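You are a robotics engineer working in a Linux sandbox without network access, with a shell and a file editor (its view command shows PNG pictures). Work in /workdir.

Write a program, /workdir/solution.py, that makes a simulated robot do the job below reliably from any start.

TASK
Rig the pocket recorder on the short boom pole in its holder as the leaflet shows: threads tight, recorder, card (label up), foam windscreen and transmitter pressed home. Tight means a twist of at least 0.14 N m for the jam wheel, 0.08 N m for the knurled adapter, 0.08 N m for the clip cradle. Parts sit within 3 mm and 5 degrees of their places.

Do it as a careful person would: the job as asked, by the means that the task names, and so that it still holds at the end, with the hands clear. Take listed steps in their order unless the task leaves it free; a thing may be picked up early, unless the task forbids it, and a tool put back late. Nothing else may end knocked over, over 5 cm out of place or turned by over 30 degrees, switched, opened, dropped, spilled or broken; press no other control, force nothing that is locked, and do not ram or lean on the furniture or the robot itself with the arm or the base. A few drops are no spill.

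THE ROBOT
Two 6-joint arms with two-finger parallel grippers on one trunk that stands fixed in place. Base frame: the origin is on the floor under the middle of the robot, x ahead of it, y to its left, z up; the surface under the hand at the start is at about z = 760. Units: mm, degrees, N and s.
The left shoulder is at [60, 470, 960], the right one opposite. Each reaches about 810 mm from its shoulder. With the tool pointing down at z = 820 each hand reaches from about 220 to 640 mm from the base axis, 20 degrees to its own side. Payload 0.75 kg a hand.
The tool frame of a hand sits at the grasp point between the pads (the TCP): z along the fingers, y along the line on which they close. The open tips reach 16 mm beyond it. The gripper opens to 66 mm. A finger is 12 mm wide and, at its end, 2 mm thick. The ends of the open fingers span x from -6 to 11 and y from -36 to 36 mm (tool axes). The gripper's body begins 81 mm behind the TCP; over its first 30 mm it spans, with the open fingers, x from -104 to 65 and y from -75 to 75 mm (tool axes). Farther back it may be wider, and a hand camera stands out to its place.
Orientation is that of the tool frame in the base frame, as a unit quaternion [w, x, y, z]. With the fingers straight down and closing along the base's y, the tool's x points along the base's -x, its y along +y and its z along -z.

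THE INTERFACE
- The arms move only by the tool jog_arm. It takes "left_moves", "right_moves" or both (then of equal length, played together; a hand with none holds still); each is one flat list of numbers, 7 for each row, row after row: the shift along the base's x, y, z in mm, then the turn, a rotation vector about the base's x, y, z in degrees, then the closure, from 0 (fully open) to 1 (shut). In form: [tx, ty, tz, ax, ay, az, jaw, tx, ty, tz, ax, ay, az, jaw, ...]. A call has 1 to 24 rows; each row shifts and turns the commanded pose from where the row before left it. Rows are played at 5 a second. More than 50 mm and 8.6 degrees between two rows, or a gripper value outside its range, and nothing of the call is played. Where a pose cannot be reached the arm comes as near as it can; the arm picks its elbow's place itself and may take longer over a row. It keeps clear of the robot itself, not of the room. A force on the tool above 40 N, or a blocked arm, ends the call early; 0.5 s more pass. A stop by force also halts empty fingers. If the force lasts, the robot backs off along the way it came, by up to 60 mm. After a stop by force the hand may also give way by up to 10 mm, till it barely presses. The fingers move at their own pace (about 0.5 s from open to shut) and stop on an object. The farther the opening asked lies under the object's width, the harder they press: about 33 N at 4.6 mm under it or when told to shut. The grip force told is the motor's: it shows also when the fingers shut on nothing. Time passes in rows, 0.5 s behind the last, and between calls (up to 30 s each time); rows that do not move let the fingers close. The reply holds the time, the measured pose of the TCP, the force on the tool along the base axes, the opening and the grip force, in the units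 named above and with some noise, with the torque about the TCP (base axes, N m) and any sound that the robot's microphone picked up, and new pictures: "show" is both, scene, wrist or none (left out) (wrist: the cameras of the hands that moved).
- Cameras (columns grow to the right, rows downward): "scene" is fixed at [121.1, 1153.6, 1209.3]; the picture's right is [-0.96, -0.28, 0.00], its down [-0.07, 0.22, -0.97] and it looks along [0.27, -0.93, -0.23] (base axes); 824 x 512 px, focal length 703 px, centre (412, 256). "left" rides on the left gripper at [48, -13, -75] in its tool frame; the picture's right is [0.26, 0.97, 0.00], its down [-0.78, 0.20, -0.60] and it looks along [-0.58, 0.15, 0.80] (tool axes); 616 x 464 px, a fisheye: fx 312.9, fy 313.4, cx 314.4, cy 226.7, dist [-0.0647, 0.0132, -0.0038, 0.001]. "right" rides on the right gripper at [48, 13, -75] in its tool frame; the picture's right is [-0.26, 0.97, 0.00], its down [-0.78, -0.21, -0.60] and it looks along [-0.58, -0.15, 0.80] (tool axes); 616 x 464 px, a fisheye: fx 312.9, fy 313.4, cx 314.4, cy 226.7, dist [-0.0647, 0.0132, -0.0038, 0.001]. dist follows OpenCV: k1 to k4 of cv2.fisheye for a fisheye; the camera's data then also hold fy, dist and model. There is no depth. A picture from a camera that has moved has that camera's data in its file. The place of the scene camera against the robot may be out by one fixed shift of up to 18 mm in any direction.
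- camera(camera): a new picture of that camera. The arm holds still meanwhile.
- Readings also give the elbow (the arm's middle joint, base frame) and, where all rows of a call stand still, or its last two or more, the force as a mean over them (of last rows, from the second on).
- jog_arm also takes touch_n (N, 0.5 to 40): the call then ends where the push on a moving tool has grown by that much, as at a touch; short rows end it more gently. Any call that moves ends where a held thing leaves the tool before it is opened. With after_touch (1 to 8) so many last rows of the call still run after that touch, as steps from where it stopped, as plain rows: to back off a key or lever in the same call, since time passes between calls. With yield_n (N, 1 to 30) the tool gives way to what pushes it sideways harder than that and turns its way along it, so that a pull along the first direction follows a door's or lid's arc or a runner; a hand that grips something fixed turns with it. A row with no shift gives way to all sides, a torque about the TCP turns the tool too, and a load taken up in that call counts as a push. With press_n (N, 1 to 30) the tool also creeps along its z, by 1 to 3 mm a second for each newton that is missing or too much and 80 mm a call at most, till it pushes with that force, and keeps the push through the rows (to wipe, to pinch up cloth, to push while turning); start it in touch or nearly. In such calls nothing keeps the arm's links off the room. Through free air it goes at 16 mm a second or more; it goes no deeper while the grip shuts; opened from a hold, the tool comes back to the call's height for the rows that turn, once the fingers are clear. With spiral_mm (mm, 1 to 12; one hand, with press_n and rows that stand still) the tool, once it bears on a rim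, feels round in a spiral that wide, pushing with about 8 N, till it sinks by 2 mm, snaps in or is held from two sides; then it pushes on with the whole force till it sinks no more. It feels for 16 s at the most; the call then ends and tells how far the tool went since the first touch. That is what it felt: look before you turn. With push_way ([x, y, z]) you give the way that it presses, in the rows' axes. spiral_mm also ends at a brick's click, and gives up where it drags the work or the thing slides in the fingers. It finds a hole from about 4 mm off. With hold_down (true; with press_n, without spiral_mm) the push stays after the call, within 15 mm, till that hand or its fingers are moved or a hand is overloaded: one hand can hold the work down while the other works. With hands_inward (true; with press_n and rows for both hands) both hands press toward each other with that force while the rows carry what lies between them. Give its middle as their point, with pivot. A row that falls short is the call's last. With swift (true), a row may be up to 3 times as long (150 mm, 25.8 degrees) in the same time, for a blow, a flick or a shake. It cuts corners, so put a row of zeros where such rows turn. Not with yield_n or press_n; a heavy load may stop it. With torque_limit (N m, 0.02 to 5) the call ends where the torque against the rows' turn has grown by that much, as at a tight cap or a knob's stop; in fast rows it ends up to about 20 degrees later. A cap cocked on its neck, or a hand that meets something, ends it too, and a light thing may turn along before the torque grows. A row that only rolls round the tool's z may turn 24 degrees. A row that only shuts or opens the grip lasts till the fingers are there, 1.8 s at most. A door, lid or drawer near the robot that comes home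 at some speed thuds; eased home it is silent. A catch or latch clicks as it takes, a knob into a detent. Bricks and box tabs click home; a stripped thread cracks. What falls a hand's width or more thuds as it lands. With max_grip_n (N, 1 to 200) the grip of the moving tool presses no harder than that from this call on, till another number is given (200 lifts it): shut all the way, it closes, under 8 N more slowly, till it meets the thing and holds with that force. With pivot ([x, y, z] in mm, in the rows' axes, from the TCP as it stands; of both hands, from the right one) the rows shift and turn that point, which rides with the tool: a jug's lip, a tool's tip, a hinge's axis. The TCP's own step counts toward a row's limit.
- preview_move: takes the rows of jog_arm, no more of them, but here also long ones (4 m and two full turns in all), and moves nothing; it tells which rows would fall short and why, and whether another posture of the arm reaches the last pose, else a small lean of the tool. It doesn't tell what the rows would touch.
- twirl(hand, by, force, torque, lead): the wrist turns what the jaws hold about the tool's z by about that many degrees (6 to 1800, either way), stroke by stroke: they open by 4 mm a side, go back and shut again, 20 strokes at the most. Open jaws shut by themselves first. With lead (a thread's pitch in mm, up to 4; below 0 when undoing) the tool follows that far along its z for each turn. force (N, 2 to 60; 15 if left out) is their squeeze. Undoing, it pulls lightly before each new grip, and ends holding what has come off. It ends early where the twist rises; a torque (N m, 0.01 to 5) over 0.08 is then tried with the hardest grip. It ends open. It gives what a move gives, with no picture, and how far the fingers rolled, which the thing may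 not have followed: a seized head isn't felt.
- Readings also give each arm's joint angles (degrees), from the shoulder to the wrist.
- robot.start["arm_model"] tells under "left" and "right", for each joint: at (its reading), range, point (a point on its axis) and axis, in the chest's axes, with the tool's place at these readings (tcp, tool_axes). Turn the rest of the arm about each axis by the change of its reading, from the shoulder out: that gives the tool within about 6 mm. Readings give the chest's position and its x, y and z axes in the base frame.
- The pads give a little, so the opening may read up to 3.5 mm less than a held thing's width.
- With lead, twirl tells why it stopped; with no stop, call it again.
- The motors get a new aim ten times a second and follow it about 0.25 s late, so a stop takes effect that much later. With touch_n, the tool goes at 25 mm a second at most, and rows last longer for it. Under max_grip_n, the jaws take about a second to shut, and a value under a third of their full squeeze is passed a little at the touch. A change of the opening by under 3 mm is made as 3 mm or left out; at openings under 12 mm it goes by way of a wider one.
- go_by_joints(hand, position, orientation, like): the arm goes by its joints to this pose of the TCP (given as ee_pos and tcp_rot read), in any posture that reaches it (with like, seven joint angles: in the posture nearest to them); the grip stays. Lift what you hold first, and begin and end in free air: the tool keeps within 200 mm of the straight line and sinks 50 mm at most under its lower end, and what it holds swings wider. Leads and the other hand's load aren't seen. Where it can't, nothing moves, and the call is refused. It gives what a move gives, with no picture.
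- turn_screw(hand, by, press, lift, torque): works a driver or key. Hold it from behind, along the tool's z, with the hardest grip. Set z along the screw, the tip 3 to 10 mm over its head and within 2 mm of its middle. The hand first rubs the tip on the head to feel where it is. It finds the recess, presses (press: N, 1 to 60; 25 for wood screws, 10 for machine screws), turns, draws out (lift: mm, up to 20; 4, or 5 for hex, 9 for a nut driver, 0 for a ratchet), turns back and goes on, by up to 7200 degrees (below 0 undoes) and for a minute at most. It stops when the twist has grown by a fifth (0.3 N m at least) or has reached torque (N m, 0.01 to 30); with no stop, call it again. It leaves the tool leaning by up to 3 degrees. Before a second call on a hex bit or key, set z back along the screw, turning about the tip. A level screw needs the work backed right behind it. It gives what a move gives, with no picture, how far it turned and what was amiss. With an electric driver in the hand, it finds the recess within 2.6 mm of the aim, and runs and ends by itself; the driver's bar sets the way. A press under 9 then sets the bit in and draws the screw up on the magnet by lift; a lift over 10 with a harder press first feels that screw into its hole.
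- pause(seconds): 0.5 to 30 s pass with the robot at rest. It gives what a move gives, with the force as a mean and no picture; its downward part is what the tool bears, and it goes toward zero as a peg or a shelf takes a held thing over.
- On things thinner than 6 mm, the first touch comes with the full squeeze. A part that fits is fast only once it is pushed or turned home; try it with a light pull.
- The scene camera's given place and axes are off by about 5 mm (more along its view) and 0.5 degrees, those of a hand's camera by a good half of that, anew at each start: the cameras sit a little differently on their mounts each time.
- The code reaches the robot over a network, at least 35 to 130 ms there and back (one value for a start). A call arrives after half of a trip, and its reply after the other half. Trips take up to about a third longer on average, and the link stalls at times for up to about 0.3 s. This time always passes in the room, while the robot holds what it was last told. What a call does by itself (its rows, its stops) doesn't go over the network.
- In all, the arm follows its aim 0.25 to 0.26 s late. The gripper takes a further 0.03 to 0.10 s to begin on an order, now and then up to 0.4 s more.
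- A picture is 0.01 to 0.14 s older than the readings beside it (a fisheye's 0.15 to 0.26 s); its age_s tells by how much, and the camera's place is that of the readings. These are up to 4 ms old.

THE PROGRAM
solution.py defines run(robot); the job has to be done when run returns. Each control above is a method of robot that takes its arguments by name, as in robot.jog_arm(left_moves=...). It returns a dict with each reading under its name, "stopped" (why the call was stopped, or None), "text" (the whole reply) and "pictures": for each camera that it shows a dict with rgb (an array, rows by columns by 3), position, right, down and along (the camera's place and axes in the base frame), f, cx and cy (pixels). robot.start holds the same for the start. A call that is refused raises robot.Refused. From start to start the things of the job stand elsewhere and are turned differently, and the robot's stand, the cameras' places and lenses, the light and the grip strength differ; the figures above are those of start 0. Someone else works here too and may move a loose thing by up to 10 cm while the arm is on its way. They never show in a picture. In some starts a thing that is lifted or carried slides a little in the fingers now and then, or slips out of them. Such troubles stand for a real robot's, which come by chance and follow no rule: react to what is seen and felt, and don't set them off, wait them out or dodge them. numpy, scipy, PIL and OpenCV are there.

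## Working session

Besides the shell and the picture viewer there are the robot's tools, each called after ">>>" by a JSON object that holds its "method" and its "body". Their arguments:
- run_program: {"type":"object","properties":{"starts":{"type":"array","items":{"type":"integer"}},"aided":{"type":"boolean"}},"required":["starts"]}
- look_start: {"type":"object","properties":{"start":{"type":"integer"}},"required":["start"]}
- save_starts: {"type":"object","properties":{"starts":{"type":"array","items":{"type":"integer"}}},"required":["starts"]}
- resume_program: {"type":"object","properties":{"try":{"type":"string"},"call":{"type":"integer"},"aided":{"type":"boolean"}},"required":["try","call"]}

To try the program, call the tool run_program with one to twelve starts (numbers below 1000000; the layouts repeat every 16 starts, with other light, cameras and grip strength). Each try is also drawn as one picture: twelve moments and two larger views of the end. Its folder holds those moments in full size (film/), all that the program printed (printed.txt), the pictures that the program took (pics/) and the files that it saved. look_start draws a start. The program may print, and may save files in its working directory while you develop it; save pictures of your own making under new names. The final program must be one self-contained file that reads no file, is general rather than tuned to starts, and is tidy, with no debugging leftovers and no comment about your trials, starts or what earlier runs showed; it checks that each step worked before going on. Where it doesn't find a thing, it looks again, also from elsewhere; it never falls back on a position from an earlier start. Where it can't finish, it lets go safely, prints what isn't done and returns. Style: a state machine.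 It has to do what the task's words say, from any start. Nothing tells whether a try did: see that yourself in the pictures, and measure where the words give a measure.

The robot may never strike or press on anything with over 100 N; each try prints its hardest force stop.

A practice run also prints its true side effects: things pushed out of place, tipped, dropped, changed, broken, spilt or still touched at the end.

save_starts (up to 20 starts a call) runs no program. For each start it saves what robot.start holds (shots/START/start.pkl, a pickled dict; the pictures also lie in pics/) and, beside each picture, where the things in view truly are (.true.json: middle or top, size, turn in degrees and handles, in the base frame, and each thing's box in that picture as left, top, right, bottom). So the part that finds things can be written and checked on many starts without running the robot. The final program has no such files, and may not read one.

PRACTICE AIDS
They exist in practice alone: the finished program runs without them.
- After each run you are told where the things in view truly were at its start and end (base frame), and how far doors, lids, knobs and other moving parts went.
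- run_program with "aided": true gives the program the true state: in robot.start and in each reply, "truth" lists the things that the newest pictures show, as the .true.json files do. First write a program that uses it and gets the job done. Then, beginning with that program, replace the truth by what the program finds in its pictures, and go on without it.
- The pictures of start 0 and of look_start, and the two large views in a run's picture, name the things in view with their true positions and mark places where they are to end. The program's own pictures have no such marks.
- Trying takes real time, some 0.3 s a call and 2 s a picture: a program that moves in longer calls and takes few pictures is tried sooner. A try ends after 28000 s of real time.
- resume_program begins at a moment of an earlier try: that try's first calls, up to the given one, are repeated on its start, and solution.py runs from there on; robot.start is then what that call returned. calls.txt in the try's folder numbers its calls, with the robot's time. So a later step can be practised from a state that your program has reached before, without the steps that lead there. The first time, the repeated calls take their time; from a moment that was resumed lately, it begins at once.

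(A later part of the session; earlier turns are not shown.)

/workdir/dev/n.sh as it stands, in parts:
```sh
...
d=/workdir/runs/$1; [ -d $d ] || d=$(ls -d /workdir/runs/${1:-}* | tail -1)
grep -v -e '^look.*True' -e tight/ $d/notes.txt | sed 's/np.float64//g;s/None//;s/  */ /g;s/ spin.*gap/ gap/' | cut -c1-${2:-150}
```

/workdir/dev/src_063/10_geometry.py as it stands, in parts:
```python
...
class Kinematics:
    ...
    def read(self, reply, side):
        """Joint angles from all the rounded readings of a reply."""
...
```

>>> {"method": "run_program", "body": {"starts": [144,145,146,147,148,149,150,151,152,153,154,155], "aided": true}}

```text
start 144: the program ran to its end; ended at 2766 s after 1858 calls; force stops 0; side effects: none; picture: runs/064_start144/film.png
truly, at the start (base frame, mm): jam wheel middle [437.0, -171.0, 776.0], turned -14.0 degrees; knurled adapter middle [365.0, 81.0, 780.0], turned -100.0 degrees; clip cradle middle [408.0, 174.0, 790.0], turned -81.0 degrees; pocket recorder middle [422.0, -29.0, 786.0], turned -19.0 degrees; recorder card middle [388.0, -380.0, 789.0], turned -90.0 degrees; foam windscreen middle [538.0, -400.0, 792.0], turned -90.0 degrees; plug-in transmitter middle [375.0, -260.0, 779.0], turned -90.0 degrees; short boom pole middle [538.0, 57.0, 821.0], turned 180.0 degrees; work board middle [463.0, -100.0, 773.0], turned -90.0 degrees; leaflet middle [723.0, 184.0, 893.0], turned -88.0 degrees; fur windscreen middle [670.0, -181.0, 812.0], turned 12.0 degrees
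truly, at the end (base frame, mm): jam wheel middle [541.0, -99.0, 861.0], turned 150.0 degrees; knurled adapter middle [541.0, -99.0, 878.0], turned -135.0 degrees; clip cradle middle [542.0, -97.0, 902.0], turned 175.0 degrees; pocket recorder middle [541.0, -108.0, 918.0], turned 175.0 degrees; recorder card middle [520.0, -129.0, 919.0], turned 85.0 degrees; foam windscreen middle [533.0, -188.0, 918.0], turned 175.0 degrees; plug-in transmitter middle [547.0, -40.0, 922.0], turned 174.0 degrees; rail clamp middle [670.0, -630.0, 798.0], slid to -0.0 (shut -35.0, open 135.0)
truly, parts that move: rail clamp slides from -35 (shut) to 135 (open) mm: -0 at the start, -0 to -0 on the way, -0 at the end; clapper stick turns from 0 (shut) to 45 (open) degrees: 0 at the start, 0 to 0 on the way, 0 at the end; cable tie strap turns from 0 (shut) to 80 (open) degrees: -0 at the start, -0 to -0 on the way, -0 at the end; lock wheel turns from 0 (shut) to 180 (open) degrees: 0 at the start, 0 to 0 on the way, 0 at the end; card flap turns from 0 (shut) to 140 (open) degrees: 0.9 at the start, 0.9 to 0.9 on the way, 0.9 at the end; red wing screw turns from 0 (shut) to 120 (open) degrees: 0 at the start, 0 to 0 on the way, 0 at the end; desk stand clutch turns from 0 (shut) to 120 (open) degrees: 0 at the start, 0 to 0 on the way, 0 at the end; desk stand column slides from 0 (shut) to 65 (open) mm: -0 at the start, -0 to -0 on the way, -0 at the end
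tighten the cradle: the cradle came tight out of line with the pole
tighten the cradle: the cradle came tight out of line with the pole
set in the recorder: the recorder slipped out of the fingers
Not done: line the cradle up with the pole

start 145: the program ran to its end; ended at 2338 s after 1601 calls; force stops 0; side effects: none; picture: runs/064_start145/film.png
truly, at the start (base frame, mm): jam wheel middle [395.0, -178.0, 776.0], turned 3.0 degrees; knurled adapter middle [371.0, 249.0, 780.0], turned 47.0 degrees; clip cradle middle [382.0, 147.0, 791.0], turned 16.0 degrees; pocket recorder middle [455.0, -500.0, 786.0], turned 75.0 degrees; recorder card middle [338.0, -380.0, 789.0], turned -90.0 degrees; foam windscreen middle [488.0, -400.0, 792.0], turned -90.0 degrees; plug-in transmitter middle [325.0, -260.0, 779.0], turned -90.0 degrees; short boom pole middle [488.0, 58.0, 821.0], turned -180.0 degrees; work board middle [413.0, -100.0, 773.0], turned -90.0 degrees; fur windscreen middle [633.0, -142.0, 812.0], turned 12.0 degrees; leaflet middle [687.0, 222.0, 893.0], turned -88.0 degrees; record key middle [730.0, -197.0, 821.0], slid to -0.0 (shut 0.0, open 1.0); rail clamp middle [620.0, -630.0, 798.0], slid to -0.0 (shut -35.0, open 135.0)
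truly, at the end (base frame, mm): jam wheel middle [491.0, -99.0, 861.0], turned 128.0 degrees; knurled adapter middle [491.0, -99.0, 878.0], turned -176.0 degrees; clip cradle middle [492.0, -96.0, 902.0], turned 177.0 degrees; pocket recorder middle [491.0, -107.0, 918.0], turned 177.0 degrees; recorder card middle [471.0, -130.0, 919.0], turned 87.0 degrees; foam windscreen middle [487.0, -188.0, 918.0], turned 177.0 degrees; plug-in transmitter middle [494.0, -39.0, 922.0], turned 177.0 degrees; rail clamp middle [620.0, -630.0, 798.0], slid to -0.0 (shut -35.0, open 135.0)
truly, parts that move: record key slides from 0 (shut) to 1 (open) mm: -0 at the start, -0 to -0 on the way, -0 at the end; rail clamp slides from -35 (shut) to 135 (open) mm: -0 at the start, -0 to -0 on the way, -0 at the end; big lock collar turns from 0 (shut) to 120 (open) degrees: 0 at the start, 0 to 0 on the way, 0 at the end; small lock collar turns from 0 (shut) to 120 (open) degrees: 0 at the start, 0 to 0 on the way, 0 at the end; lock wheel turns from 0 (shut) to 180 (open) degrees: 0 at the start, 0 to 0 on the way, 0 at the end; cable tie strap turns from 0 (shut) to 80 (open) degrees: -0 at the start, -0 to -0 on the way, -0 at the end; desk stand clutch turns from 0 (shut) to 120 (open) degrees: 0 at the start, 0 to 0 on the way, 0 at the end; desk stand column slides from 0 (shut) to 65 (open) mm: -0 at the start, -0 to -0 on the way, -0 at the end
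tighten the cradle: the cradle came tight out of line with the pole
tighten the cradle: the cradle came tight out of line with the pole
The recorder is rigged.

start 146: the program ran to its end; ended at 2048 s after 1435 calls; force stops 0; side effects: none; picture: runs/064_start146/film.png
truly, at the start (base frame, mm): jam wheel middle [328.0, 138.0, 776.0], turned -132.0 degrees; knurled adapter middle [340.0, -85.0, 780.0], turned -173.0 degrees; clip cradle middle [346.0, 280.0, 790.0], turned -90.0 degrees; pocket recorder middle [471.0, -148.0, 786.0], turned 24.0 degrees; recorder card middle [338.0, -280.0, 789.0], turned -90.0 degrees; foam windscreen middle [488.0, -300.0, 792.0], turned -90.0 degrees; plug-in transmitter middle [325.0, -160.0, 779.0], turned -90.0 degrees; work board middle [413.0, 0.0, 773.0], turned -90.0 degrees; fur windscreen middle [633.0, -55.0, 812.0], turned 13.0 degrees; short boom pole middle [488.0, 157.0, 821.0], turned 180.0 degrees; audio recorder middle [723.0, -85.0, 801.0], turned 13.0 degrees; card flap middle [736.0, -96.0, 836.0], turned to 0.9 degrees (shut 0.0, open 140.0)
truly, at the end (base frame, mm): jam wheel middle [490.0, 0.0, 861.0], turned -44.0 degrees; knurled adapter middle [490.0, 0.0, 878.0], turned -146.0 degrees; clip cradle middle [491.0, 3.0, 902.0], turned 177.0 degrees; pocket recorder middle [490.0, -8.0, 918.0], turned 177.0 degrees; foam windscreen middle [486.0, -88.0, 918.0], turned 177.0 degrees; plug-in transmitter middle [494.0, 60.0, 922.0], turned 177.0 degrees; rail clamp middle [620.0, -530.0, 798.0], slid to -0.0 (shut -35.0, open 135.0); desk stand clutch middle [660.0, -760.0, 886.0], turned to 0.0 degrees (shut 0.0, open 120.0); desk stand column middle [660.0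, -760.0, 868.0], slid to -0.0 (shut 0.0, open 65.0)
truly, parts that move: card flap turns from 0 (shut) to 140 (open) degrees: 0.9 at the start, 0.9 to 0.9 on the way, 0.9 at the end; rail clamp slides from -35 (shut) to 135 (open) mm: -0 at the start, -0 to -0 on the way, -0 at the end; desk stand clutch turns from 0 (shut) to 120 (open) degrees: 0 at the start, 0 to 0 on the way, 0 at the end; desk stand column slides from 0 (shut) to 65 (open) mm: -0 at the start, -0 to -0 on the way, -0 at the end; clapper stick turns from 0 (shut) to 45 (open) degrees: 0 at the start, 0 to 0 on the way, 0 at the end; lock wheel turns from 0 (shut) to 180 (open) degrees: 0 at the start, 0 to 0 on the way, 0 at the end; red wing screw turns from 0 (shut) to 120 (open) degrees: 0 at the start, 0 to 0 on the way, 0 at the end; stop key slides from 0 (shut) to 1 (open) mm: -0 at the start, -0 to -0 on the way, -0 at the end
tighten the cradle: the cradle came tight out of line with the pole
The recorder is rigged.

start 147: the program ran to its end; ended at 2188 s after 1564 calls; force stops 0; side effects: none; picture: runs/064_start147/film.png
truly, at the start (base frame, mm): jam wheel middle [368.0, -124.0, 776.0], turned 106.0 degrees; knurled adapter middle [397.0, -190.0, 780.0], turned 5.0 degrees; clip cradle middle [360.0, 206.0, 791.0], turned -140.0 degrees; pocket recorder middle [391.0, -541.0, 786.0], turned 76.0 degrees; recorder card middle [338.0, -430.0, 789.0], turned -90.0 degrees; foam windscreen middle [488.0, -450.0, 792.0], turned -90.0 degrees; plug-in transmitter middle [325.0, -310.0, 779.0], turned -90.0 degrees; short boom pole middle [488.0, 8.0, 821.0], turned -180.0 degrees; work board middle [413.0, -150.0, 773.0], turned -90.0 degrees
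truly, at the end (base frame, mm): jam wheel middle [491.0, -150.0, 861.0], turned -178.0 degrees; knurled adapter middle [491.0, -150.0, 878.0], turned -72.0 degrees; clip cradle middle [491.0, -147.0, 902.0], turned 179.0 degrees; pocket recorder middle [491.0, -158.0, 918.0], turned 178.0 degrees; recorder card middle [472.0, -181.0, 919.0], turned 88.0 degrees; foam windscreen middle [489.0, -238.0, 918.0], turned 178.0 degrees; plug-in transmitter middle [493.0, -90.0, 922.0], turned 178.0 degrees; rail clamp middle [620.0, -680.0, 798.0], slid to -0.0 (shut -35.0, open 135.0); clapperboard middle [663.0, 554.0, 770.0], turned -79.0 degrees
truly, parts that move: rail clamp slides from -35 (shut) to 135 (open) mm: -0 at the start, -0 to -0 on the way, -0 at the end; cable tie strap turns from 0 (shut) to 80 (open) degrees: -0 at the start, -0 to -0 on the way, -0 at the end; lock wheel turns from 0 (shut) to 180 (open) degrees: 0 at the start, 0 to 0 on the way, 0 at the end; small lock collar turns from 0 (shut) to 120 (open) degrees: 0 at the start, 0 to 0 on the way, 0 at the end; record key slides from 0 (shut) to 1 (open) mm: -0 at the start, -0 to -0 on the way, -0 at the end; red wing screw turns from 0 (shut) to 120 (open) degrees: 0 at the start, 0 to 0 on the way, 0 at the end; card flap turns from 0 (shut) to 140 (open) degrees: 0.9 at the start, 0.9 to 0.9 on the way, 0.9 at the end; play key slides from 0 (shut) to 1 (open) mm: -0 at the start, -0 to -0 on the way, -0 at the end
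tighten the cradle: the cradle came tight out of line with the pole
tighten the cradle: the cradle came tight out of line with the pole
The recorder is rigged.

start 148: the program ran to its end; ended at 1847 s after 1291 calls; force stops 0; side effects: none; picture: runs/064_start148/film.png
truly, at the start (base frame, mm): jam wheel middle [335.0, 183.0, 776.0], turned -141.0 degrees; knurled adapter middle [260.0, 136.0, 780.0], turned 18.0 degrees; clip cradle middle [276.0, 324.0, 791.0], turned -11.0 degrees; pocket recorder middle [414.0, -220.0, 786.0], turned 142.0 degrees; recorder card middle [288.0, -330.0, 789.0], turned -90.0 degrees; foam windscreen middle [438.0, -350.0, 792.0], turned -90.0 degrees; plug-in transmitter middle [275.0, -210.0, 779.0], turned -90.0 degrees; short boom pole middle [438.0, 108.0, 821.0], turned -180.0 degrees; work board middle [363.0, -50.0, 773.0], turned -90.0 degrees; fur windscreen middle [570.0, -73.0, 812.0], turned 12.0 degrees; leaflet middle [624.0, 291.0, 893.0], turned -88.0 degrees; card flap middle [672.0, -116.0, 836.0], turned to 0.9 degrees (shut 0.0, open 140.0); audio recorder middle [659.0, -105.0, 801.0], turned 12.0 degrees; lock wheel middle [676.0, -54.0, 800.0], turned to 0.0 degrees (shut 0.0, open 180.0); recorder cradle middle [683.0, -100.0, 800.0], turned 12.0 degrees; microphone cable middle [714.0, 1.0, 810.0]
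truly, at the end (base frame, mm): jam wheel middle [439.0, -50.0, 861.0], turned -170.0 degrees; knurled adapter middle [439.0, -50.0, 878.0], turned -166.0 degrees; clip cradle middle [439.0, -47.0, 902.0], turned 178.0 degrees; pocket recorder middle [438.0, -58.0, 918.0], turned 177.0 degrees; foam windscreen middle [435.0, -139.0, 918.0], turned 177.0 degrees; plug-in transmitter middle [442.0, 10.0, 922.0], turned 177.0 degrees; rail clamp middle [570.0, -580.0, 798.0], slid to -0.0 (shut -35.0, open 135.0); desk stand clutch middle [610.0, -810.0, 886.0], turned to 0.0 degrees (shut 0.0, open 120.0); desk stand column middle [610.0, -810.0, 868.0], slid to -0.0 (shut 0.0, open 65.0); clapperboard middle [603.0, 677.0, 770.0], turned -81.0 degrees; leaflet middle [624.0, 291.0, 893.0], turned -88.0 degrees
truly, parts that move: card flap turns from 0 (shut) to 140 (open) degrees: 0.9 at the start, 0.9 to 0.9 on the way, 0.9 at the end; lock wheel turns from 0 (shut) to 180 (open) degrees: 0 at the start, 0 to 0 on the way, 0 at the end; rail clamp slides from -35 (shut) to 135 (open) mm: -0 at the start, -0 to -0 on the way, -0 at the end; desk stand column slides from 0 (shut) to 65 (open) mm: -0 at the start, -0 to -0 on the way, -0 at the end; cable tie strap turns from 0 (shut) to 80 (open) degrees: -0 at the start, -0 to -0 on the way, -0 at the end; desk stand clutch turns from 0 (shut) to 120 (open) degrees: 0 at the start, 0 to 0 on the way, 0 at the end; small lock collar turns from 0 (shut) to 120 (open) degrees: 0 at the start, 0 to 0 on the way, 0 at the end; big lock collar turns from 0 (shut) to 120 (open) degrees: 0 at the start, 0 to 0 on the way, 0 at the end
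tighten the cradle: the cradle came tight out of line with the pole
The recorder is rigged.

start 149: the program ran to its end; ended at 4901 s after 3266 calls; force stops 0; side effects: none; picture: runs/064_start149/film.png
truly, at the start (base frame, mm): jam wheel middle [310.0, 80.0, 776.0], turned -45.0 degrees; knurled adapter middle [401.0, 350.0, 780.0], turned 24.0 degrees; clip cradle middle [346.0, 280.0, 790.0], turned -90.0 degrees; pocket recorder middle [344.0, -36.0, 786.0], turned -72.0 degrees; recorder card middle [338.0, -280.0, 789.0], turned -90.0 degrees; foam windscreen middle [488.0, -300.0, 792.0], turned -90.0 degrees; plug-in transmitter middle [325.0, -160.0, 779.0], turned -90.0 degrees; short boom pole middle [488.0, 157.0, 821.0], turned 180.0 degrees; work board middle [413.0, 0.0, 773.0], turned -90.0 degrees; fur windscreen middle [615.0, -88.0, 812.0], turned 10.0 degrees; leaflet middle [680.0, 275.0, 893.0], turned -90.0 degrees; card flap middle [715.0, -133.0, 836.0], turned to 0.9 degrees (shut 0.0, open 140.0); record key middle [710.0, -146.0, 821.0], slid to -0.0 (shut 0.0, open 1.0); audio recorder middle [703.0, -122.0, 801.0], turned 10.0 degrees; play key middle [709.0, -146.0, 801.0], slid to -0.0 (shut 0.0, open 1.0)
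truly, at the end (base frame, mm): jam wheel middle [488.0, 1.0, 861.0], turned -13.0 degrees; knurled adapter middle [488.0, 1.0, 878.0], turned 124.0 degrees; clip cradle middle [398.0, -214.0, 791.0], turned 14.0 degrees; pocket recorder middle [344.0, -36.0, 786.0], turned -72.0 degrees; recorder card middle [338.0, -279.0, 789.0], turned -90.0 degrees; foam windscreen middle [488.0, -300.0, 792.0], turned -90.0 degrees; plug-in transmitter middle [325.0, -159.0, 779.0], turned -90.0 degrees; rail clamp middle [620.0, -530.0, 798.0], slid to -0.0 (shut -35.0, open 135.0); red wing screw middle [620.0, -587.0, 796.0], turned to 0.0 degrees (shut 0.0, open 120.0); desk stand clutch middle [660.0, -760.0, 886.0], turned to 0.0 degrees (shut 0.0, open 120.0); desk stand column middle [660.0, -760.0, 868.0], slid to -0.0 (shut 0.0, open 65.0)
truly, parts that move: card flap turns from 0 (shut) to 140 (open) degrees: 0.9 at the start, 0.9 to 0.9 on the way, 0.9 at the end; record key slides from 0 (shut) to 1 (open) mm: -0 at the start, -0 to -0 on the way, -0 at the end; play key slides from 0 (shut) to 1 (open) mm: -0 at the start, -0 to -0 on the way, -0 at the end; rail clamp slides from -35 (shut) to 135 (open) mm: -0 at the start, -0 to -0 on the way, -0 at the end; red wing screw turns from 0 (shut) to 120 (open) degrees: 0 at the start, 0 to 0 on the way, 0 at the end; desk stand clutch turns from 0 (shut) to 120 (open) degrees: 0 at the start, 0 to 0 on the way, 0 at the end; desk stand column slides from 0 (shut) to 65 (open) mm: -0 at the start, -0 to -0 on the way, -0 at the end; big lock collar turns from 0 (shut) to 120 (open) degrees: 0 at the start, 0 to 0 on the way, 0 at the end
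start the adapter: the adapter slipped out of the fingers
start the cradle: the cradle has slid in the fingers
tighten the cradle: the cradle came tight out of line with the pole
tighten the cradle: out of reach
tighten the cradle: the cradle did not come tight
start the cradle: out of reach
start the cradle: the cradle did not catch its thread
start the cradle: the cradle did not catch its thread
start the cradle: the cradle did not catch its thread
start the cradle: the cradle did not catch its thread
start the cradle: the cradle did not catch its thread
start the cradle: the cradle has slid in the fingers
start the cradle: the cradle did not catch its thread
start the cradle: the cradle did not catch its thread
Not done: start the cradle, tighten the cradle, set in the recorder, press the recorder home, set in the card, press the card home, set on the foam, press the foam home, set in the transmitter, press the transmitter home, leave the rig tight, line the cradle up with the pole

start 150: the program ran to its end; ended at 1717 s after 1184 calls; force stops 0; side effects: none; picture: runs/064_start150/film.png
truly, at the start (base frame, mm): jam wheel middle [323.0, -220.0, 776.0], turned -96.0 degrees; knurled adapter middle [352.0, 64.0, 780.0], turned 8.0 degrees; clip cradle middle [359.0, 142.0, 790.0], turned -86.0 degrees; pocket recorder middle [469.0, -306.0, 786.0], turned 23.0 degrees; recorder card middle [338.0, -430.0, 789.0], turned -90.0 degrees; foam windscreen middle [488.0, -450.0, 792.0], turned -90.0 degrees; plug-in transmitter middle [325.0, -310.0, 779.0], turned -90.0 degrees; short boom pole middle [488.0, 7.0, 821.0], turned 180.0 degrees; work board middle [413.0, -150.0, 773.0], turned -90.0 degrees; fur windscreen middle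 [625.0, -177.0, 812.0], turned 11.0 degrees; leaflet middle [684.0, 187.0, 893.0], turned -89.0 degrees; rail clamp middle [620.0, -680.0, 798.0], slid to -0.0 (shut -35.0, open 135.0); level rocker middle [699.0, -210.0, 837.0], turned to -0.0 degrees (shut 0.0, open 8.0); record key middle [721.0, -233.0, 821.0], slid to -0.0 (shut 0.0, open 1.0); card flap middle [726.0, -221.0, 836.0], turned to 0.9 degrees (shut 0.0, open 140.0); play key middle [720.0, -233.0, 801.0], slid to -0.0 (shut 0.0, open 1.0)
truly, at the end (base frame, mm): jam wheel middle [489.0, -150.0, 861.0], turned 83.0 degrees; knurled adapter middle [489.0, -150.0, 878.0], turned -180.0 degrees; clip cradle middle [489.0, -147.0, 902.0], turned 178.0 degrees; pocket recorder middle [489.0, -158.0, 918.0], turned 178.0 degrees; recorder card middle [469.0, -181.0, 919.0], turned 88.0 degrees; foam windscreen middle [486.0, -238.0, 918.0], turned 178.0 degrees; plug-in transmitter middle [492.0, -90.0, 922.0], turned 178.0 degrees; rail clamp middle [620.0, -680.0, 798.0], slid to -0.0 (shut -35.0, open 135.0); clapperboard middle [668.0, 573.0, 770.0], turned -82.0 degrees
truly, parts that move: rail clamp slides from -35 (shut) to 135 (open) mm: -0 at the start, -0 to -0 on the way, -0 at the end; level rocker turns from 0 (shut) to 8 (open) degrees: -0 at the start, -0 to -0 on the way, -0 at the end; record key slides from 0 (shut) to 1 (open) mm: -0 at the start, -0 to -0 on the way, -0 at the end; card flap turns from 0 (shut) to 140 (open) degrees: 0.9 at the start, 0.9 to 0.9 on the way, 0.9 at the end; play key slides from 0 (shut) to 1 (open) mm: -0 at the start, -0 to -0 on the way, -0 at the end; red wing screw turns from 0 (shut) to 120 (open) degrees: 0 at the start, 0 to 0 on the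 way, 0 at the end; clapper stick turns from 0 (shut) to 45 (open) degrees: 0 at the start, 0 to 0 on the way, 0 at the end; lock wheel turns from 0 (shut) to 180 (open) degrees: 0 at the start, 0 to 0 on the way, 0 at the end
tighten the cradle: the cradle came tight out of line with the pole
The recorder is rigged.

start 151: the program ran to its end; ended at 2344 s after 1685 calls; force stops 0; side effects: none; picture: runs/064_start151/film.png
truly, at the start (base frame, mm): jam wheel middle [325.0, 307.0, 776.0], turned -74.0 degrees; knurled adapter middle [328.0, 252.0, 780.0], turned -84.0 degrees; clip cradle middle [361.0, 25.0, 791.0], turned 137.0 degrees; pocket recorder middle [416.0, -212.0, 786.0], turned -152.0 degrees; recorder card middle [338.0, -330.0, 789.0], turned -90.0 degrees; foam windscreen middle [488.0, -350.0, 792.0], turned -90.0 degrees; plug-in transmitter middle [325.0, -210.0, 779.0], turned -90.0 degrees; work board middle [413.0, -50.0, 773.0], turned -90.0 degrees; short boom pole middle [488.0, 107.0, 821.0], turned 180.0 degrees; fur windscreen middle [617.0, -95.0, 812.0], turned 10.0 degrees; audio recorder middle [705.0, -129.0, 801.0], turned 10.0 degrees; card flap middle [718.0, -140.0, 836.0], turned to 0.9 degrees (shut 0.0, open 140.0); lock wheel middle [723.0, -78.0, 800.0], turned to 0.0 degrees (shut 0.0, open 180.0)
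truly, at the end (base frame, mm): jam wheel middle [491.0, -49.0, 861.0], turned 61.0 degrees; knurled adapter middle [491.0, -49.0, 878.0], turned -173.0 degrees; clip cradle middle [491.0, -46.0, 902.0], turned 178.0 degrees; pocket recorder middle [491.0, -57.0, 918.0], turned 178.0 degrees; recorder card middle [471.0, -80.0, 919.0], turned 88.0 degrees; foam windscreen middle [488.0, -137.0, 918.0], turned 178.0 degrees; plug-in transmitter middle [494.0, 11.0, 922.0], turned 177.0 degrees; rail clamp middle [620.0, -580.0, 798.0], slid to -0.0 (shut -35.0, open 135.0); desk stand clutch middle [660.0, -810.0, 886.0], turned to 0.0 degrees (shut 0.0, open 120.0); desk stand column middle [660.0, -810.0, 868.0], slid to -0.0 (shut 0.0, open 65.0)
truly, parts that move: card flap turns from 0 (shut) to 140 (open) degrees: 0.9 at the start, 0.9 to 0.9 on the way, 0.9 at the end; lock wheel turns from 0 (shut) to 180 (open) degrees: 0 at the start, 0 to 0 on the way, 0 at the end; rail clamp slides from -35 (shut) to 135 (open) mm: -0 at the start, -0 to -0 on the way, -0 at the end; desk stand clutch turns from 0 (shut) to 120 (open) degrees: 0 at the start, 0 to 0 on the way, 0 at the end; desk stand column slides from 0 (shut) to 65 (open) mm: -0 at the start, -0 to -0 on the way, -0 at the end; cable tie strap turns from 0 (shut) to 80 (open) degrees: -0 at the start, -0 to -0 on the way, -0 at the end; big lock collar turns from 0 (shut) to 120 (open) degrees: 0 at the start, 0 to 0 on the way, 0 at the end; small lock collar turns from 0 (shut) to 120 (open) degrees: 0 at the start, 0 to 0 on the way, 0 at the end
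tighten the cradle: the cradle came tight out of line with the pole
tighten the cradle: the cradle came tight out of line with the pole
The recorder is rigged.

start 152: the program ran to its end; ended at 2605 s after 1787 calls; force stops 0; side effects: none; picture: runs/064_start152/film.png
truly, at the start (base frame, mm): jam wheel middle [312.0, 169.0, 776.0], turned -129.0 degrees; knurled adapter middle [401.0, 98.0, 780.0], turned -113.0 degrees; clip cradle middle [356.0, 304.0, 791.0], turned -153.0 degrees; pocket recorder middle [449.0, -101.0, 786.0], turned -105.0 degrees; recorder card middle [338.0, -180.0, 789.0], turned -90.0 degrees; foam windscreen middle [488.0, -200.0, 792.0], turned -90.0 degrees; plug-in transmitter middle [325.0, -60.0, 779.0], turned -90.0 degrees; work board middle [413.0, 100.0, 773.0], turned -90.0 degrees; short boom pole middle [488.0, 258.0, 821.0], turned -180.0 degrees; fur windscreen middle [652.0, 58.0, 812.0], turned 14.0 degrees; leaflet middle [690.0, 424.0, 893.0], turned -86.0 degrees
truly, at the end (base frame, mm): jam wheel middle [486.0, 99.0, 861.0], turned -59.0 degrees; clip cradle middle [487.0, 101.0, 902.0], turned 177.0 degrees; pocket recorder middle [486.0, 90.0, 918.0], turned 177.0 degrees; recorder card middle [467.0, 68.0, 919.0], turned 87.0 degrees; foam windscreen middle [482.0, 10.0, 918.0], turned 177.0 degrees; desk stand clutch middle [660.0, -660.0, 886.0], turned to 0.0 degrees (shut 0.0, open 120.0); red wing screw middle [620.0, -487.0, 796.0], turned to 0.0 degrees (shut 0.0, open 120.0); desk stand column middle [660.0, -660.0, 868.0], slid to -0.0 (shut 0.0, open 65.0); rail clamp middle [620.0, -430.0, 798.0], slid to -0.0 (shut -35.0, open 135.0); short boom pole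 middle [488.0, 256.0, 821.0], turned 179.0 degrees; leaflet middle [690.0, 424.0, 893.0], turned -86.0 degrees; desk stand middle [660.0, -660.0, 816.0], turned -90.0 degrees
truly, parts that move: desk stand clutch turns from 0 (shut) to 120 (open) degrees: 0 at the start, 0 to 0 on the way, 0 at the end; rail clamp slides from -35 (shut) to 135 (open) mm: -0 at the start, -0 to -0 on the way, -0 at the end; cable tie strap turns from 0 (shut) to 80 (open) degrees: -0 at the start, -0 to -0 on the way, -0 at the end; lock wheel turns from 0 (shut) to 180 (open) degrees: 0 at the start, 0 to 0 on the way, 0 at the end; card flap turns from 0 (shut) to 140 (open) degrees: 0.9 at the start, 0.9 to 0.9 on the way, 0.9 at the end; red wing screw turns from 0 (shut) to 120 (open) degrees: 0 at the start, 0 to 0 on the way, 0 at the end; level rocker turns from 0 (shut) to 8 (open) degrees: -0 at the start, -0 to -0 on the way, -0 at the end; record key slides from 0 (shut) to 1 (open) mm: -0 at the start, -0 to -0 on the way, -0 at the end
tighten the cradle: the cradle came tight out of line with the pole
tighten the cradle: the cradle came tight out of line with the pole
press the card home: the card is not home
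set in the transmitter: the transmitter is no longer where it was
The recorder is rigged.

start 153: the program ran to its end; ended at 2182 s after 1466 calls; force stops 0; side effects: none; picture: runs/064_start153/film.png
truly, at the start (base frame, mm): jam wheel middle [324.0, -268.0, 776.0], turned 143.0 degrees; knurled adapter middle [305.0, -195.0, 780.0], turned 99.0 degrees; clip cradle middle [312.0, 143.0, 791.0], turned -40.0 degrees; pocket recorder middle [398.0, -386.0, 786.0], turned 71.0 degrees; recorder card middle [288.0, -480.0, 789.0], turned -90.0 degrees; foam windscreen middle [438.0, -500.0, 792.0], turned -90.0 degrees; plug-in transmitter middle [275.0, -360.0, 779.0], turned -90.0 degrees; clapperboard middle [620.0, 461.0, 770.0], turned -83.0 degrees; work board middle [363.0, -200.0, 773.0], turned -90.0 degrees; fur windscreen middle [565.0, -288.0, 812.0], turned 10.0 degrees; clapper stick middle [729.0, 474.0, 769.0], turned to 0.0 degrees (shut 0.0, open 45.0)
truly, at the end (base frame, mm): jam wheel middle [440.0, -199.0, 861.0], turned -170.0 degrees; knurled adapter middle [440.0, -199.0, 878.0], turned -51.0 degrees; clip cradle middle [440.0, -197.0, 902.0], turned 179.0 degrees; pocket recorder middle [439.0, -208.0, 918.0], turned 179.0 degrees; recorder card middle [421.0, -231.0, 919.0], turned 89.0 degrees; foam windscreen middle [438.0, -288.0, 918.0], turned 179.0 degrees; plug-in transmitter middle [441.0, -140.0, 922.0], turned 179.0 degrees; rail clamp middle [570.0, -730.0, 798.0], slid to -0.0 (shut -35.0, open 135.0); clapperboard middle [620.0, 461.0, 770.0], turned -83.0 degrees; fur windscreen middle [565.0, -288.0, 812.0], turned 10.0 degrees; work board middle [363.0, -200.0, 773.0], turned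 -90.0 degrees
truly, parts that move: clapper stick turns from 0 (shut) to 45 (open) degrees: 0 at the start, 0 to 0 on the way, 0 at the end; rail clamp slides from -35 (shut) to 135 (open) mm: -0 at the start, -0 to -0 on the way, -0 at the end; card flap turns from 0 (shut) to 140 (open) degrees: 0.9 at the start, 0.9 to 0.9 on the way, 0.9 at the end; cable tie strap turns from 0 (shut) to 80 (open) degrees: -0 at the start, -0 to -0 on the way, -0 at the end; lock wheel turns from 0 (shut) to 180 (open) degrees: 0 at the start, 0 to 0 on the way, 0 at the end; record key slides from 0 (shut) to 1 (open) mm: -0 at the start, -0 to -0 on the way, -0 at the end; play key slides from 0 (shut) to 1 (open) mm: -0 at the start, -0 to -0 on the way, -0 at the end; stop key slides from 0 (shut) to 1 (open) mm: -0 at the start, -0 to -0 on the way, -0 at the end
tighten the cradle: the cradle came tight out of line with the pole
set in the recorder: the recorder did not go into its place
The recorder is rigged.

start 154: the program ran to its end; ended at 1761 s after 1257 calls; force stops 0; side effects: none; picture: runs/064_start154/film.png
truly, at the start (base frame, mm): jam wheel middle [312.0, -226.0, 776.0], turned -165.0 degrees; knurled adapter middle [267.0, -158.0, 780.0], turned 52.0 degrees; clip cradle middle [338.0, 187.0, 791.0], turned 3.0 degrees; pocket recorder middle [373.0, -333.0, 786.0], turned -9.0 degrees; recorder card middle [288.0, -430.0, 789.0], turned -90.0 degrees; foam windscreen middle [438.0, -450.0, 792.0], turned -90.0 degrees; plug-in transmitter middle [275.0, -310.0, 779.0], turned -90.0 degrees; short boom pole middle [438.0, 8.0, 821.0], turned -180.0 degrees; work board middle [363.0, -150.0, 773.0], turned -90.0 degrees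; leaflet middle [625.0, 139.0, 893.0], turned -89.0 degrees; fur windscreen middle [565.0, -225.0, 812.0], turned 11.0 degrees; cable tie strap middle [714.0, -123.0, 806.0], turned to -0.0 degrees (shut 0.0, open 80.0); lock wheel middle [671.0, -206.0, 800.0], turned to 0.0 degrees (shut 0.0, open 180.0); microphone cable middle [710.0, -152.0, 810.0]; small lock collar middle [730.0, -94.0, 796.0], turned to 0.0 degrees (shut 0.0, open 120.0); audio recorder middle [654.0, -258.0, 801.0], turned 11.0 degrees
truly, at the end (base frame, mm): jam wheel middle [439.0, -150.0, 861.0], turned -179.0 degrees; knurled adapter middle [439.0, -150.0, 878.0], turned 168.0 degrees; clip cradle middle [439.0, -147.0, 902.0], turned 179.0 degrees; pocket recorder middle [438.0, -158.0, 918.0], turned 178.0 degrees; foam windscreen middle [436.0, -239.0, 918.0], turned 178.0 degrees; plug-in transmitter middle [440.0, -90.0, 922.0], turned 178.0 degrees; rail clamp middle [570.0, -680.0, 798.0], slid to -0.0 (shut -35.0, open 135.0); clapperboard middle [609.0, 525.0, 770.0], turned -82.0 degrees
truly, parts that move: cable tie strap turns from 0 (shut) to 80 (open) degrees: -0 at the start, -0 to -0 on the way, -0 at the end; lock wheel turns from 0 (shut) to 180 (open) degrees: 0 at the start, 0 to 0 on the way, 0 at the end; small lock collar turns from 0 (shut) to 120 (open) degrees: 0 at the start, 0 to 0 on the way, 0 at the end; rail clamp slides from -35 (shut) to 135 (open) mm: -0 at the start, -0 to -0 on the way, -0 at the end; red wing screw turns from 0 (shut) to 120 (open) degrees: 0 at the start, 0 to 0 on the way, 0 at the end; clapper stick turns from 0 (shut) to 45 (open) degrees: 0 at the start, 0 to 0 on the way, 0 at the end; menu key slides from 0 (shut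) to 1 (open) mm: -0 at the start, -0 to -0 on the way, -0 at the end; card flap turns from 0 (shut) to 140 (open) degrees: 0.9 at the start, 0.9 to 0.9 on the way, 0.9 at the end
tighten the cradle: the cradle came tight out of line with the pole
set in the recorder: the recorder slipped out of the fingers
The recorder is rigged.

start 155: the program ran to its end; ended at 1763 s after 1193 calls; force stops 0; side effects: none; picture: runs/064_start155/film.png
truly, at the start (base frame, mm): jam wheel middle [293.0, -74.0, 776.0], turned -134.0 degrees; knurled adapter middle [325.0, -160.0, 780.0], turned -6.0 degrees; clip cradle middle [284.0, 64.0, 790.0], turned -56.0 degrees; pocket recorder middle [380.0, -333.0, 786.0], turned -177.0 degrees; recorder card middle [288.0, -480.0, 789.0], turned -90.0 degrees; foam windscreen middle [438.0, -500.0, 792.0], turned -90.0 degrees; plug-in transmitter middle [275.0, -360.0, 779.0], turned -90.0 degrees; short boom pole middle [438.0, -42.0, 821.0], turned -180.0 degrees; work board middle [363.0, -200.0, 773.0], turned -90.0 degrees; fur windscreen middle [572.0, -275.0, 812.0], turned 12.0 degrees; leaflet middle [623.0, 90.0, 893.0], turned -88.0 degrees; card flap middle [674.0, -316.0, 836.0], turned to 0.9 degrees (shut 0.0, open 140.0); record key middle [669.0, -329.0, 821.0], slid to -0.0 (shut 0.0, open 1.0); audio recorder middle [661.0, -306.0, 801.0], turned 12.0 degrees; play key middle [668.0, -329.0, 801.0], slid to -0.0 (shut 0.0, open 1.0)
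truly, at the end (base frame, mm): jam wheel middle [440.0, -199.0, 861.0], turned 105.0 degrees; knurled adapter middle [440.0, -199.0, 878.0], turned 176.0 degrees; clip cradle middle [440.0, -197.0, 902.0], turned 177.0 degrees; pocket recorder middle [440.0, -208.0, 918.0], turned 178.0 degrees; recorder card middle [420.0, -230.0, 919.0], turned 88.0 degrees; foam windscreen middle [437.0, -288.0, 918.0], turned 178.0 degrees; plug-in transmitter middle [443.0, -140.0, 922.0], turned 177.0 degrees; rail clamp middle [570.0, -730.0, 798.0], slid to -0.0 (shut -35.0, open 135.0); clapperboard middle [600.0, 476.0, 770.0], turned -81.0 degrees; red wing screw middle [570.0, -787.0, 796.0], turned to 0.0 degrees (shut 0.0, open 120.0); fur windscreen middle [572.0, -275.0, 812.0], turned 12.0 degrees; work board middle [364.0, -200.0, 773.0], turned -90.0 degrees
truly, parts that move: card flap turns from 0 (shut) to 140 (open) degrees: 0.9 at the start, 0.9 to 0.9 on the way, 0.9 at the end; record key slides from 0 (shut) to 1 (open) mm: -0 at the start, -0 to -0 on the way, -0 at the end; play key slides from 0 (shut) to 1 (open) mm: -0 at the start, -0 to -0 on the way, -0 at the end; rail clamp slides from -35 (shut) to 135 (open) mm: -0 at the start, -0 to -0 on the way, -0 at the end; red wing screw turns from 0 (shut) to 120 (open) degrees: 0 at the start, 0 to 0 on the way, 0 at the end; big lock collar turns from 0 (shut) to 120 (open) degrees: 0 at the start, 0 to 0 on the way, 0 at the end; small lock collar turns from 0 (shut) to 120 (open) degrees: 0 at the start, 0 to 0 on the way, 0 at the end; cable tie strap turns from 0 (shut) to 80 (open) degrees: -0 at the start, -0 to -0 on the way, -0 at the end
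tighten the cradle: the cradle came tight out of line with the pole
The recorder is rigged.
```

```bash
cd /workdir; cat > dev/c.py <<'E'
import sys,re,glob
for d in sorted(glob.glob('/workdir/runs/%s*'%sys.argv[1])):
    L=open(d+'/notes.txt').read().split('\n')
    on=False;out=[]
    for l in L:
        l=l.strip()
        if l.startswith('CHECKPOINT'):
            on='the cradle' in l
        if not on: continue
        m=re.match(r'(pulled|turned|seated|undone) c (\d+) part \[(.*?)\] tilt (\S+) yaw (\S+) F \[(.*?)\]',l)
        if m:
            if m[1]=='seated' and out and out[-1][0]=='s': out.pop()
            out.append('%s%.1f/%.0f'%(m[1][0],float(m[3].split()[2]),float(m[6].split()[2]))+('@%.0f'%(float(m[5])%360) if m[1][0] in 'st' else ''))
        if l.startswith('height cradle'): out.append('H%.0f'%(float(l.split(']')[1].split()[0])%360))
        if l.startswith('TRUE knurled'): out.append('A%s'%l.split(']')[1].split()[0])
        if l.startswith('TROUBLE'): out.append('\n    !')
    print(d[-3:], ' '.join(out)[:int(sys.argv[2]) if len(sys.argv)>2 else 900])
E
python dev/c.py 064
```

```text
144 s118.3/9@165 t118.2/6@161 p120.2/-4 p125.4/-3 s117.9/9@164 t118.1/5@160 p118.1/-8 H104 H164 A-131.0 H128 u118.7/1 p123.3/-2 
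    ! A-131.0 s117.9/6@180 t118.1/6@176 p119.6/-3 p127.3/-1 s117.8/9@180 t117.6/5@176 p119.5/-4 p124.2/-3 s118.5/4@180 t118.1/5@176 p122.8/-3 s117.9/4@180 t117.8/5@176 p127.4/-2 s117.4/6@180 t117.3/5@176 p117.9/-6 p117.9/-11 H121 H175 A-130.0 H128 u118.4/-0 p121.9/-0 
    ! A-130.0 s118.1/3@180 t118.0/5@176 p122.8/-2 s117.7/4@181 t117.8/4@177 p118.5/-8 H120 H176 A-135.0
145 s118.2/8@165 t118.3/7@161 p118.8/-8 H104 H165 A-170.0 H128 u116.8/0 p119.7/-3 p124.8/-3 
    ! A-170.0 s117.1/7@180 t117.2/4@177 p117.7/-11 H120 H174 A-174.0 H133 u118.1/0 p123.7/-1 
    ! A-174.0 s117.1/6@180 t117.1/5@176 p117.9/-5 p118.2/-10 H120 H177 A-176.0
146 s118.5/8@165 t118.4/6@161 p120.9/-2 p124.0/-3 s118.1/10@165 t118.0/6@161 p118.6/-6 p118.6/-10 H104 H165 A-143.0 H128 u118.7/-0 p120.0/-4 p126.9/-2 
    ! A-143.0 s117.7/6@180 t117.7/5@176 p118.1/-7 H121 H177 A-146.0
147 s117.2/6@165 t117.3/6@161 p117.2/-11 H105 H165 A-67.0 H134 u118.5/0 p122.8/-3 
    ! A-67.0 s118.6/7@180 t118.6/7@176 p118.9/-5 p119.0/-13 H120 H175 A-71.0 H142 u118.1/-0 p121.3/-3 p130.9/-1 
    ! A-71.0 s118.6/8@180 t118.2/4@176 p118.9/-8 H120 H179 A-72.0
148 s118.3/5@165 t118.2/5@160 p118.7/-8 H105 H165 A-164.0 H115 u116.2/-1 p122.6/-1 
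    ! A-164.0 s117.0/8@180 t116.8/5@176 p117.0/-14 H120 H177 A-166.0
149 
    ! s117.1/7@165 t117.1/4@161 p117.8/-7 H104 H164 A127.0 H120 u118.1/2 p120.9/-0 
    ! A127.0 s118.4/4@180 t118.4/4@176 p118.5/-8 H119 H175 A124.0 H127 u118.5/-0 p127.0/-1 
    ! A124.0 H1 
    ! A124.0 s92.4/1@180 t108.6/-2@176 p111.3/-2 s90.2/-0@180 t108.9/-3@176 p112.1/-2 s98.6/0@180 t112.4/-2@176 p116.2/-3 s97.2/1@180 t109.7/-0@176 p113.8/-2 s98.0/0@180 t111.8/-2@176 p116.4/-2 s95.9/-0@180 t112.4/-2@176 p120.0/0 s86.5/-1@180 t107.9/1@176 p112.8/-1 s104.3/-0@180 t109.6/0@120 p119.3/-3 
    ! s99.2/-1@180 t111.9/-2@176 p118.2/-2 s94.2/-0@180 t109.0/-3@176 p112.6/-2 s97.9/1@180 t109.7/-1@176 p111.7/-4 p118.3/-4 s96.5/1@180 t109.0/-1@176 p113.2/-1 s108.0/2@180 t110.1/-2@176 p114.9/-3 s95.9/0@180 t109.7/-2@176 p114.5/-2 s98.7/0@180 t106.5/-2@176 p109.4/-1 s110.5/1@180 t107.3/-1@120 p111.6/-3 s100.8/0@180 t109.2/-1@120 p115.3/-0 
    ! s95.7/-0@180 t110.6/-3@176 p115.9/-1 s92.9/0@180 t
150 s118.5/4@165 t118.5/2@161 p119.0/-13 H105 H165 A-178.0 H126 u117.0/-1 p120.5/-4 
    ! A-178.0 s117.2/10@180 t117.2/2@176 p117.1/-10 H120 H178 A-180.0
151 s118.0/7@164 t118.1/4@161 p118.4/-7 H104 H165 A-168.0 H126 u117.6/0 p122.3/-2 
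    ! A-168.0 s117.2/8@180 t117.4/6@176 p122.8/-2 s118.1/7@180 t117.9/5@176 p123.2/-2 s118.1/4@180 t117.6/4@176 p122.1/-3 s117.2/10@180 t117.4/5@176 p118.1/-7 H120 H173 A-172.0 H135 u119.1/0 p121.6/-4 p128.8/-4 
    ! A-172.0 s118.7/6@180 t118.5/4@176 p124.3/-1 s118.1/9@180 t118.0/6@176 p118.8/-8 H119 H178 A-174.0
152 s118.8/1@165 t119.0/2@161 p119.7/-6 p119.6/-14 H109 H164 A-99.0 H122 u120.2/0 p131.3/-1 
    ! A-99.0 s118.6/8@180 t118.6/7@176 p119.0/-11 H120 H176 A-100.0 H142 u115.6/-0 p125.0/-1 
    ! A-100.0 s118.4/3@180 t118.5/8@176 p125.1/-1 s118.6/4@180 t118.7/1@176 p119.2/-9 H120 H177 A-103.0
153 s118.3/3@165 t118.0/5@161 p125.4/-3 s118.1/7@165 t117.8/8@161 p118.8/-8 H106 H166 A-51.0 H122 u116.8/1 p124.5/-2 
    ! A-51.0 s116.7/6@180 t116.4/7@176 p121.3/-3 s116.5/10@180 t116.5/4@176 p116.8/-8 H120 H179 A-51.0
154 s118.1/7@165 t118.1/6@161 p119.0/-8 H105 H165 A168.0 H126 u116.1/2 p120.0/-2 p125.4/-2 
    ! A168.0 s116.8/7@180 t116.6/4@176 p116.9/-8 H121 H178 A168.0
155 s119.0/5@165 t118.5/10@161 p119.2/-8 H105 H165 A178.0 H126 u117.3/-1 p124.2/-3 
    ! A178.0 s117.7/5@180 t117.5/12@176 p118.0/-14 H120 H178 A176.0
```

```bash
cd /workdir; for s in 144 145 147 151 152 153; do grep "TRUE knurled" runs/064_start$s/notes.txt | sed 's/.*\] //' | tr '\n' ';'; echo; done; awk '/^undone/{n++} n>=2' runs/064_start149/notes.txt | grep -v '^look\|tight/wide\|^crank [0-9]' | cut -c1-170 | head -48
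```

```text
179.0 0;-135.0 0;-131.0 0;-131.0 0;-130.0 0;-130.0 0;-135.0 0;
126.0 0;-176.0 0;-170.0 0;-170.0 0;-174.0 0;-174.0 0;-176.0 0;
-130.0 0;-72.0 0;-67.0 0;-67.0 0;-71.0 0;-71.0 0;-72.0 0;
143.0 0;-174.0 0;-168.0 0;-168.0 0;-172.0 0;-172.0 0;-174.0 0;
-164.0 0;-102.0 0;-99.0 0;-99.0 0;-100.0 0;-100.0 0;-103.0 0;
-111.0 0;-52.0 0;-51.0 0;-51.0 0;-51.0 0;
undone c 1264 part [ 76.2   0.6 118.5] tilt 0.1 yaw -165.0 F [-15.1 -11.5  -0.5] spin 0.21 Mz -0.23 gap 57.7
inspect cradle [ 0.1  0.1 -1.1  0.2  0.2 -0. ] 0.73 0.64 57.7 TRUTH [ 0.1 -1.   0.2] tilt 0/0
pulled c 1267 part [ 76.8   1.  127. ] tilt 0.4 yaw -165.0 F [ 1.2  0.6 -1.2] spin -0.01 Mz -0.02 gap 57.7
TROUBLE 1267 tighten the cradle out of reach 
inspect cradle [ 0.   0.  -0.1  0.1 -0.1  0. ] 0.78 0.64 57.7 TRUTH [ 0.  -1.1  0.6] tilt 20/20
   TRUE knurled adapter [489.0, 1.0, 878.0] 124.0 0
   TRUE clip cradle [427.0, -130.0, 791.0] 1.0 21
CHECKPOINT 1282 tighten the cradle
height cradle [  13.6 -121.9    2.6] 0.8 0.59
crank right lean 5 left 1305.7928540491982
TROUBLE 1421 tighten the cradle the cradle did not come tight 
   TRUE knurled adapter [489.0, 1.0, 878.0] 124.0 0
   TRUE clip cradle [427.0, -130.0, 791.0] 1.0 21
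CHECKPOINT 1426 start the cradle
stud [  13.1 -120.6   -0.2] 0.05
stud [  15.6 -124.6   -0.2] 0.05
stud [  15.8 -124.2   -0.5] 0.05
find cradle 238 None
find cradle 238 (array([ -27.3, -126.7,   49.7]), array([-0.,  1., -0.]), 0.15, 'TRUTH [-22.3   1.5  26.9] tilt 92/21')
find cradle 7660 (array([ 220.3, -116.8,   15.9]), array([-1. ,  0.2,  0. ]), 0.24, 'TRUTH [195.6  29.3  -4.3] tilt 89/21')
find cradle 7660 (array([  13.5, -121.2,    3. ]), array([-0. ,  0.4,  0.9]), 0.57, 'TRUTH [-0.3 -0.1  0.2] tilt 21/21')
find cradle 244 None
find cradle 244 (array([  13.5, -121.2,    2.7]), array([-0. ,  0.4,  0.9]), 0.65, 'TRUTH [-0.3 -0.1 -0.1] tilt 21/21')
plan cradle right grip [ 0.   0.1 -1. ] [-0.   1.   0.1] 58.4 direct None
refit cradle [ 0.8 -0.9  0.3 -0.7 -0.9 -0.3] 0.65 0.72 TRUTH [ 0.2 -0.8  0. ] tilt 20/21
take cradle [-0.3  0.5  0.2  0.1  0.1  0.1] [-4.4 -3.5  1.8]
inspect cradle [0.1 2.4 0.5 0.6 0.1 0.7] 0.84 0.66 57.7 TRUTH [-0.3 -1.3  0.9] tilt 21/20
inspect cradle [ 0.4 -3.6 -4.3 -7.1  0.1 -0.8] 0.8 0.68 57.7 TRUTH [-0.5  0.   2. ] tilt 6/7
over c 1503 part [  13.7 -121.4  121. ] tilt 0.4 yaw 179.9 F [ 0.3 -0.7 -0.4] spin -0.00 Mz 0.00 gap 57.7
inspect cradle [ 0.  -0.3  0.  -0.1 -0.1 -0.1] 0.72 0.68 57.7 TRUTH [-0.4 -0.5  1.2] tilt 1/1
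plunged c 1506 part [  12.6 -122.   114.8] tilt 1.3 yaw 179.7 F [-3.3 -3.5  0.8] spin 0.02 Mz -0.04 gap 57.7
seated c 1507 part [  10.9 -124.6  101.4] tilt 1.5 yaw 180.0 F [ 9.5 11.2  0.4] spin -0.11 Mz 0.07 gap 57.7
seated c 1508 part [  11.9 -122.7   92.4] tilt 0.8 yaw 179.9 F [6.5 8.1 1.1] spin -0.00 Mz -0.01 gap 57.7
turned c 1509 part [  10.9 -121.8  108.6] tilt 0.6 yaw 176.2 F [-8.5 -9.2 -2.1] spin -0.02 Mz 0.05 gap 57.7
inspect cradle [ 0.   0.   0.   0.1 -0.1  0. ] 0.77 0.67 57.7 TRUTH [-1.2  0.1  1.6] tilt 0/1
pulled c 1512 part [  10.8 -122.1  111.3] tilt 0.8 yaw 176.3 F [ 7.3  7.7 -1.8] spin 0.11 Mz -0.07 gap 57.7
inspect cradle [-0.   0.  -0.  -0.2  0.1  0. ] 0.73 0.68 57.7 TRUTH [-0.5 -0.   1.9] tilt 0/0
over c 1523 part [  11.8 -122.8  121.2] tilt 0.0 yaw -179.8 F [4.1 4.8 0.2] spin -0.00 Mz 0.02 gap 57.7
inspect cradle [-0.  -0.   0.   0.1  0.1 -0. ] 0.73 0.68 57.7 TRUTH [-0.9 -0.4  1.4] tilt 1/1
plunged c 1526 part [  11.3 -123.8  113.1] tilt 1.1 yaw -179.9 F [-8.3 -8.7 -2.3] spin -0.05 Mz 0.05 gap 57.7
seated c 1527 part [   7.9 -125.2  101.5] tilt 1.8 yaw -179.9 F [ 9.4 10.4 -1.1] spin -0.06 Mz 0.06 gap 57.7
seated c 1528 part [   8.2 -125.5   90.2] tilt 1.7 yaw -179.8 F [ 7.2 10.9 -0.4] spin -0.11 Mz 0.09 gap 57.7
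turned c 1529 part [   7.8 -124.5  108.9] tilt 1.1 yaw 175.9 F [-8.9 -9.5 -3. ] spin -0.09 Mz 0.10 gap 57.7
inspect cradle [ 0.   0.1 -0.   0.1 -0.2 -0. ] 0.79 0.67 57.7 TRUTH [-1.  -0.6  1.3] tilt 1/1
pulled c 1532 part [   5.7 -127.   112.1] tilt 2.0 yaw 175.7 F [ 5.4  5.8 -2.1] spin 0.05 Mz -0.06 gap 57.7
inspect cradle [-0.   0.  -0.  -0.2  0.1  0. ] 0.75 0.68 57.7 TRUTH [-1.   0.2  1.5] tilt 0/0
over c 1540 part [  14.2 -122.3  122.5] tilt 0.1 yaw -180.0 F [ 2.3  2.6 -0.5] spin 0.01 Mz -0.01 gap 57.7
inspect cradle [ 0.  -0.1  0.1  0.  -0.  -0. ] 0.74 0.68 57.7 TRUTH [-0.4  0.2  1.7] tilt 0/1
```

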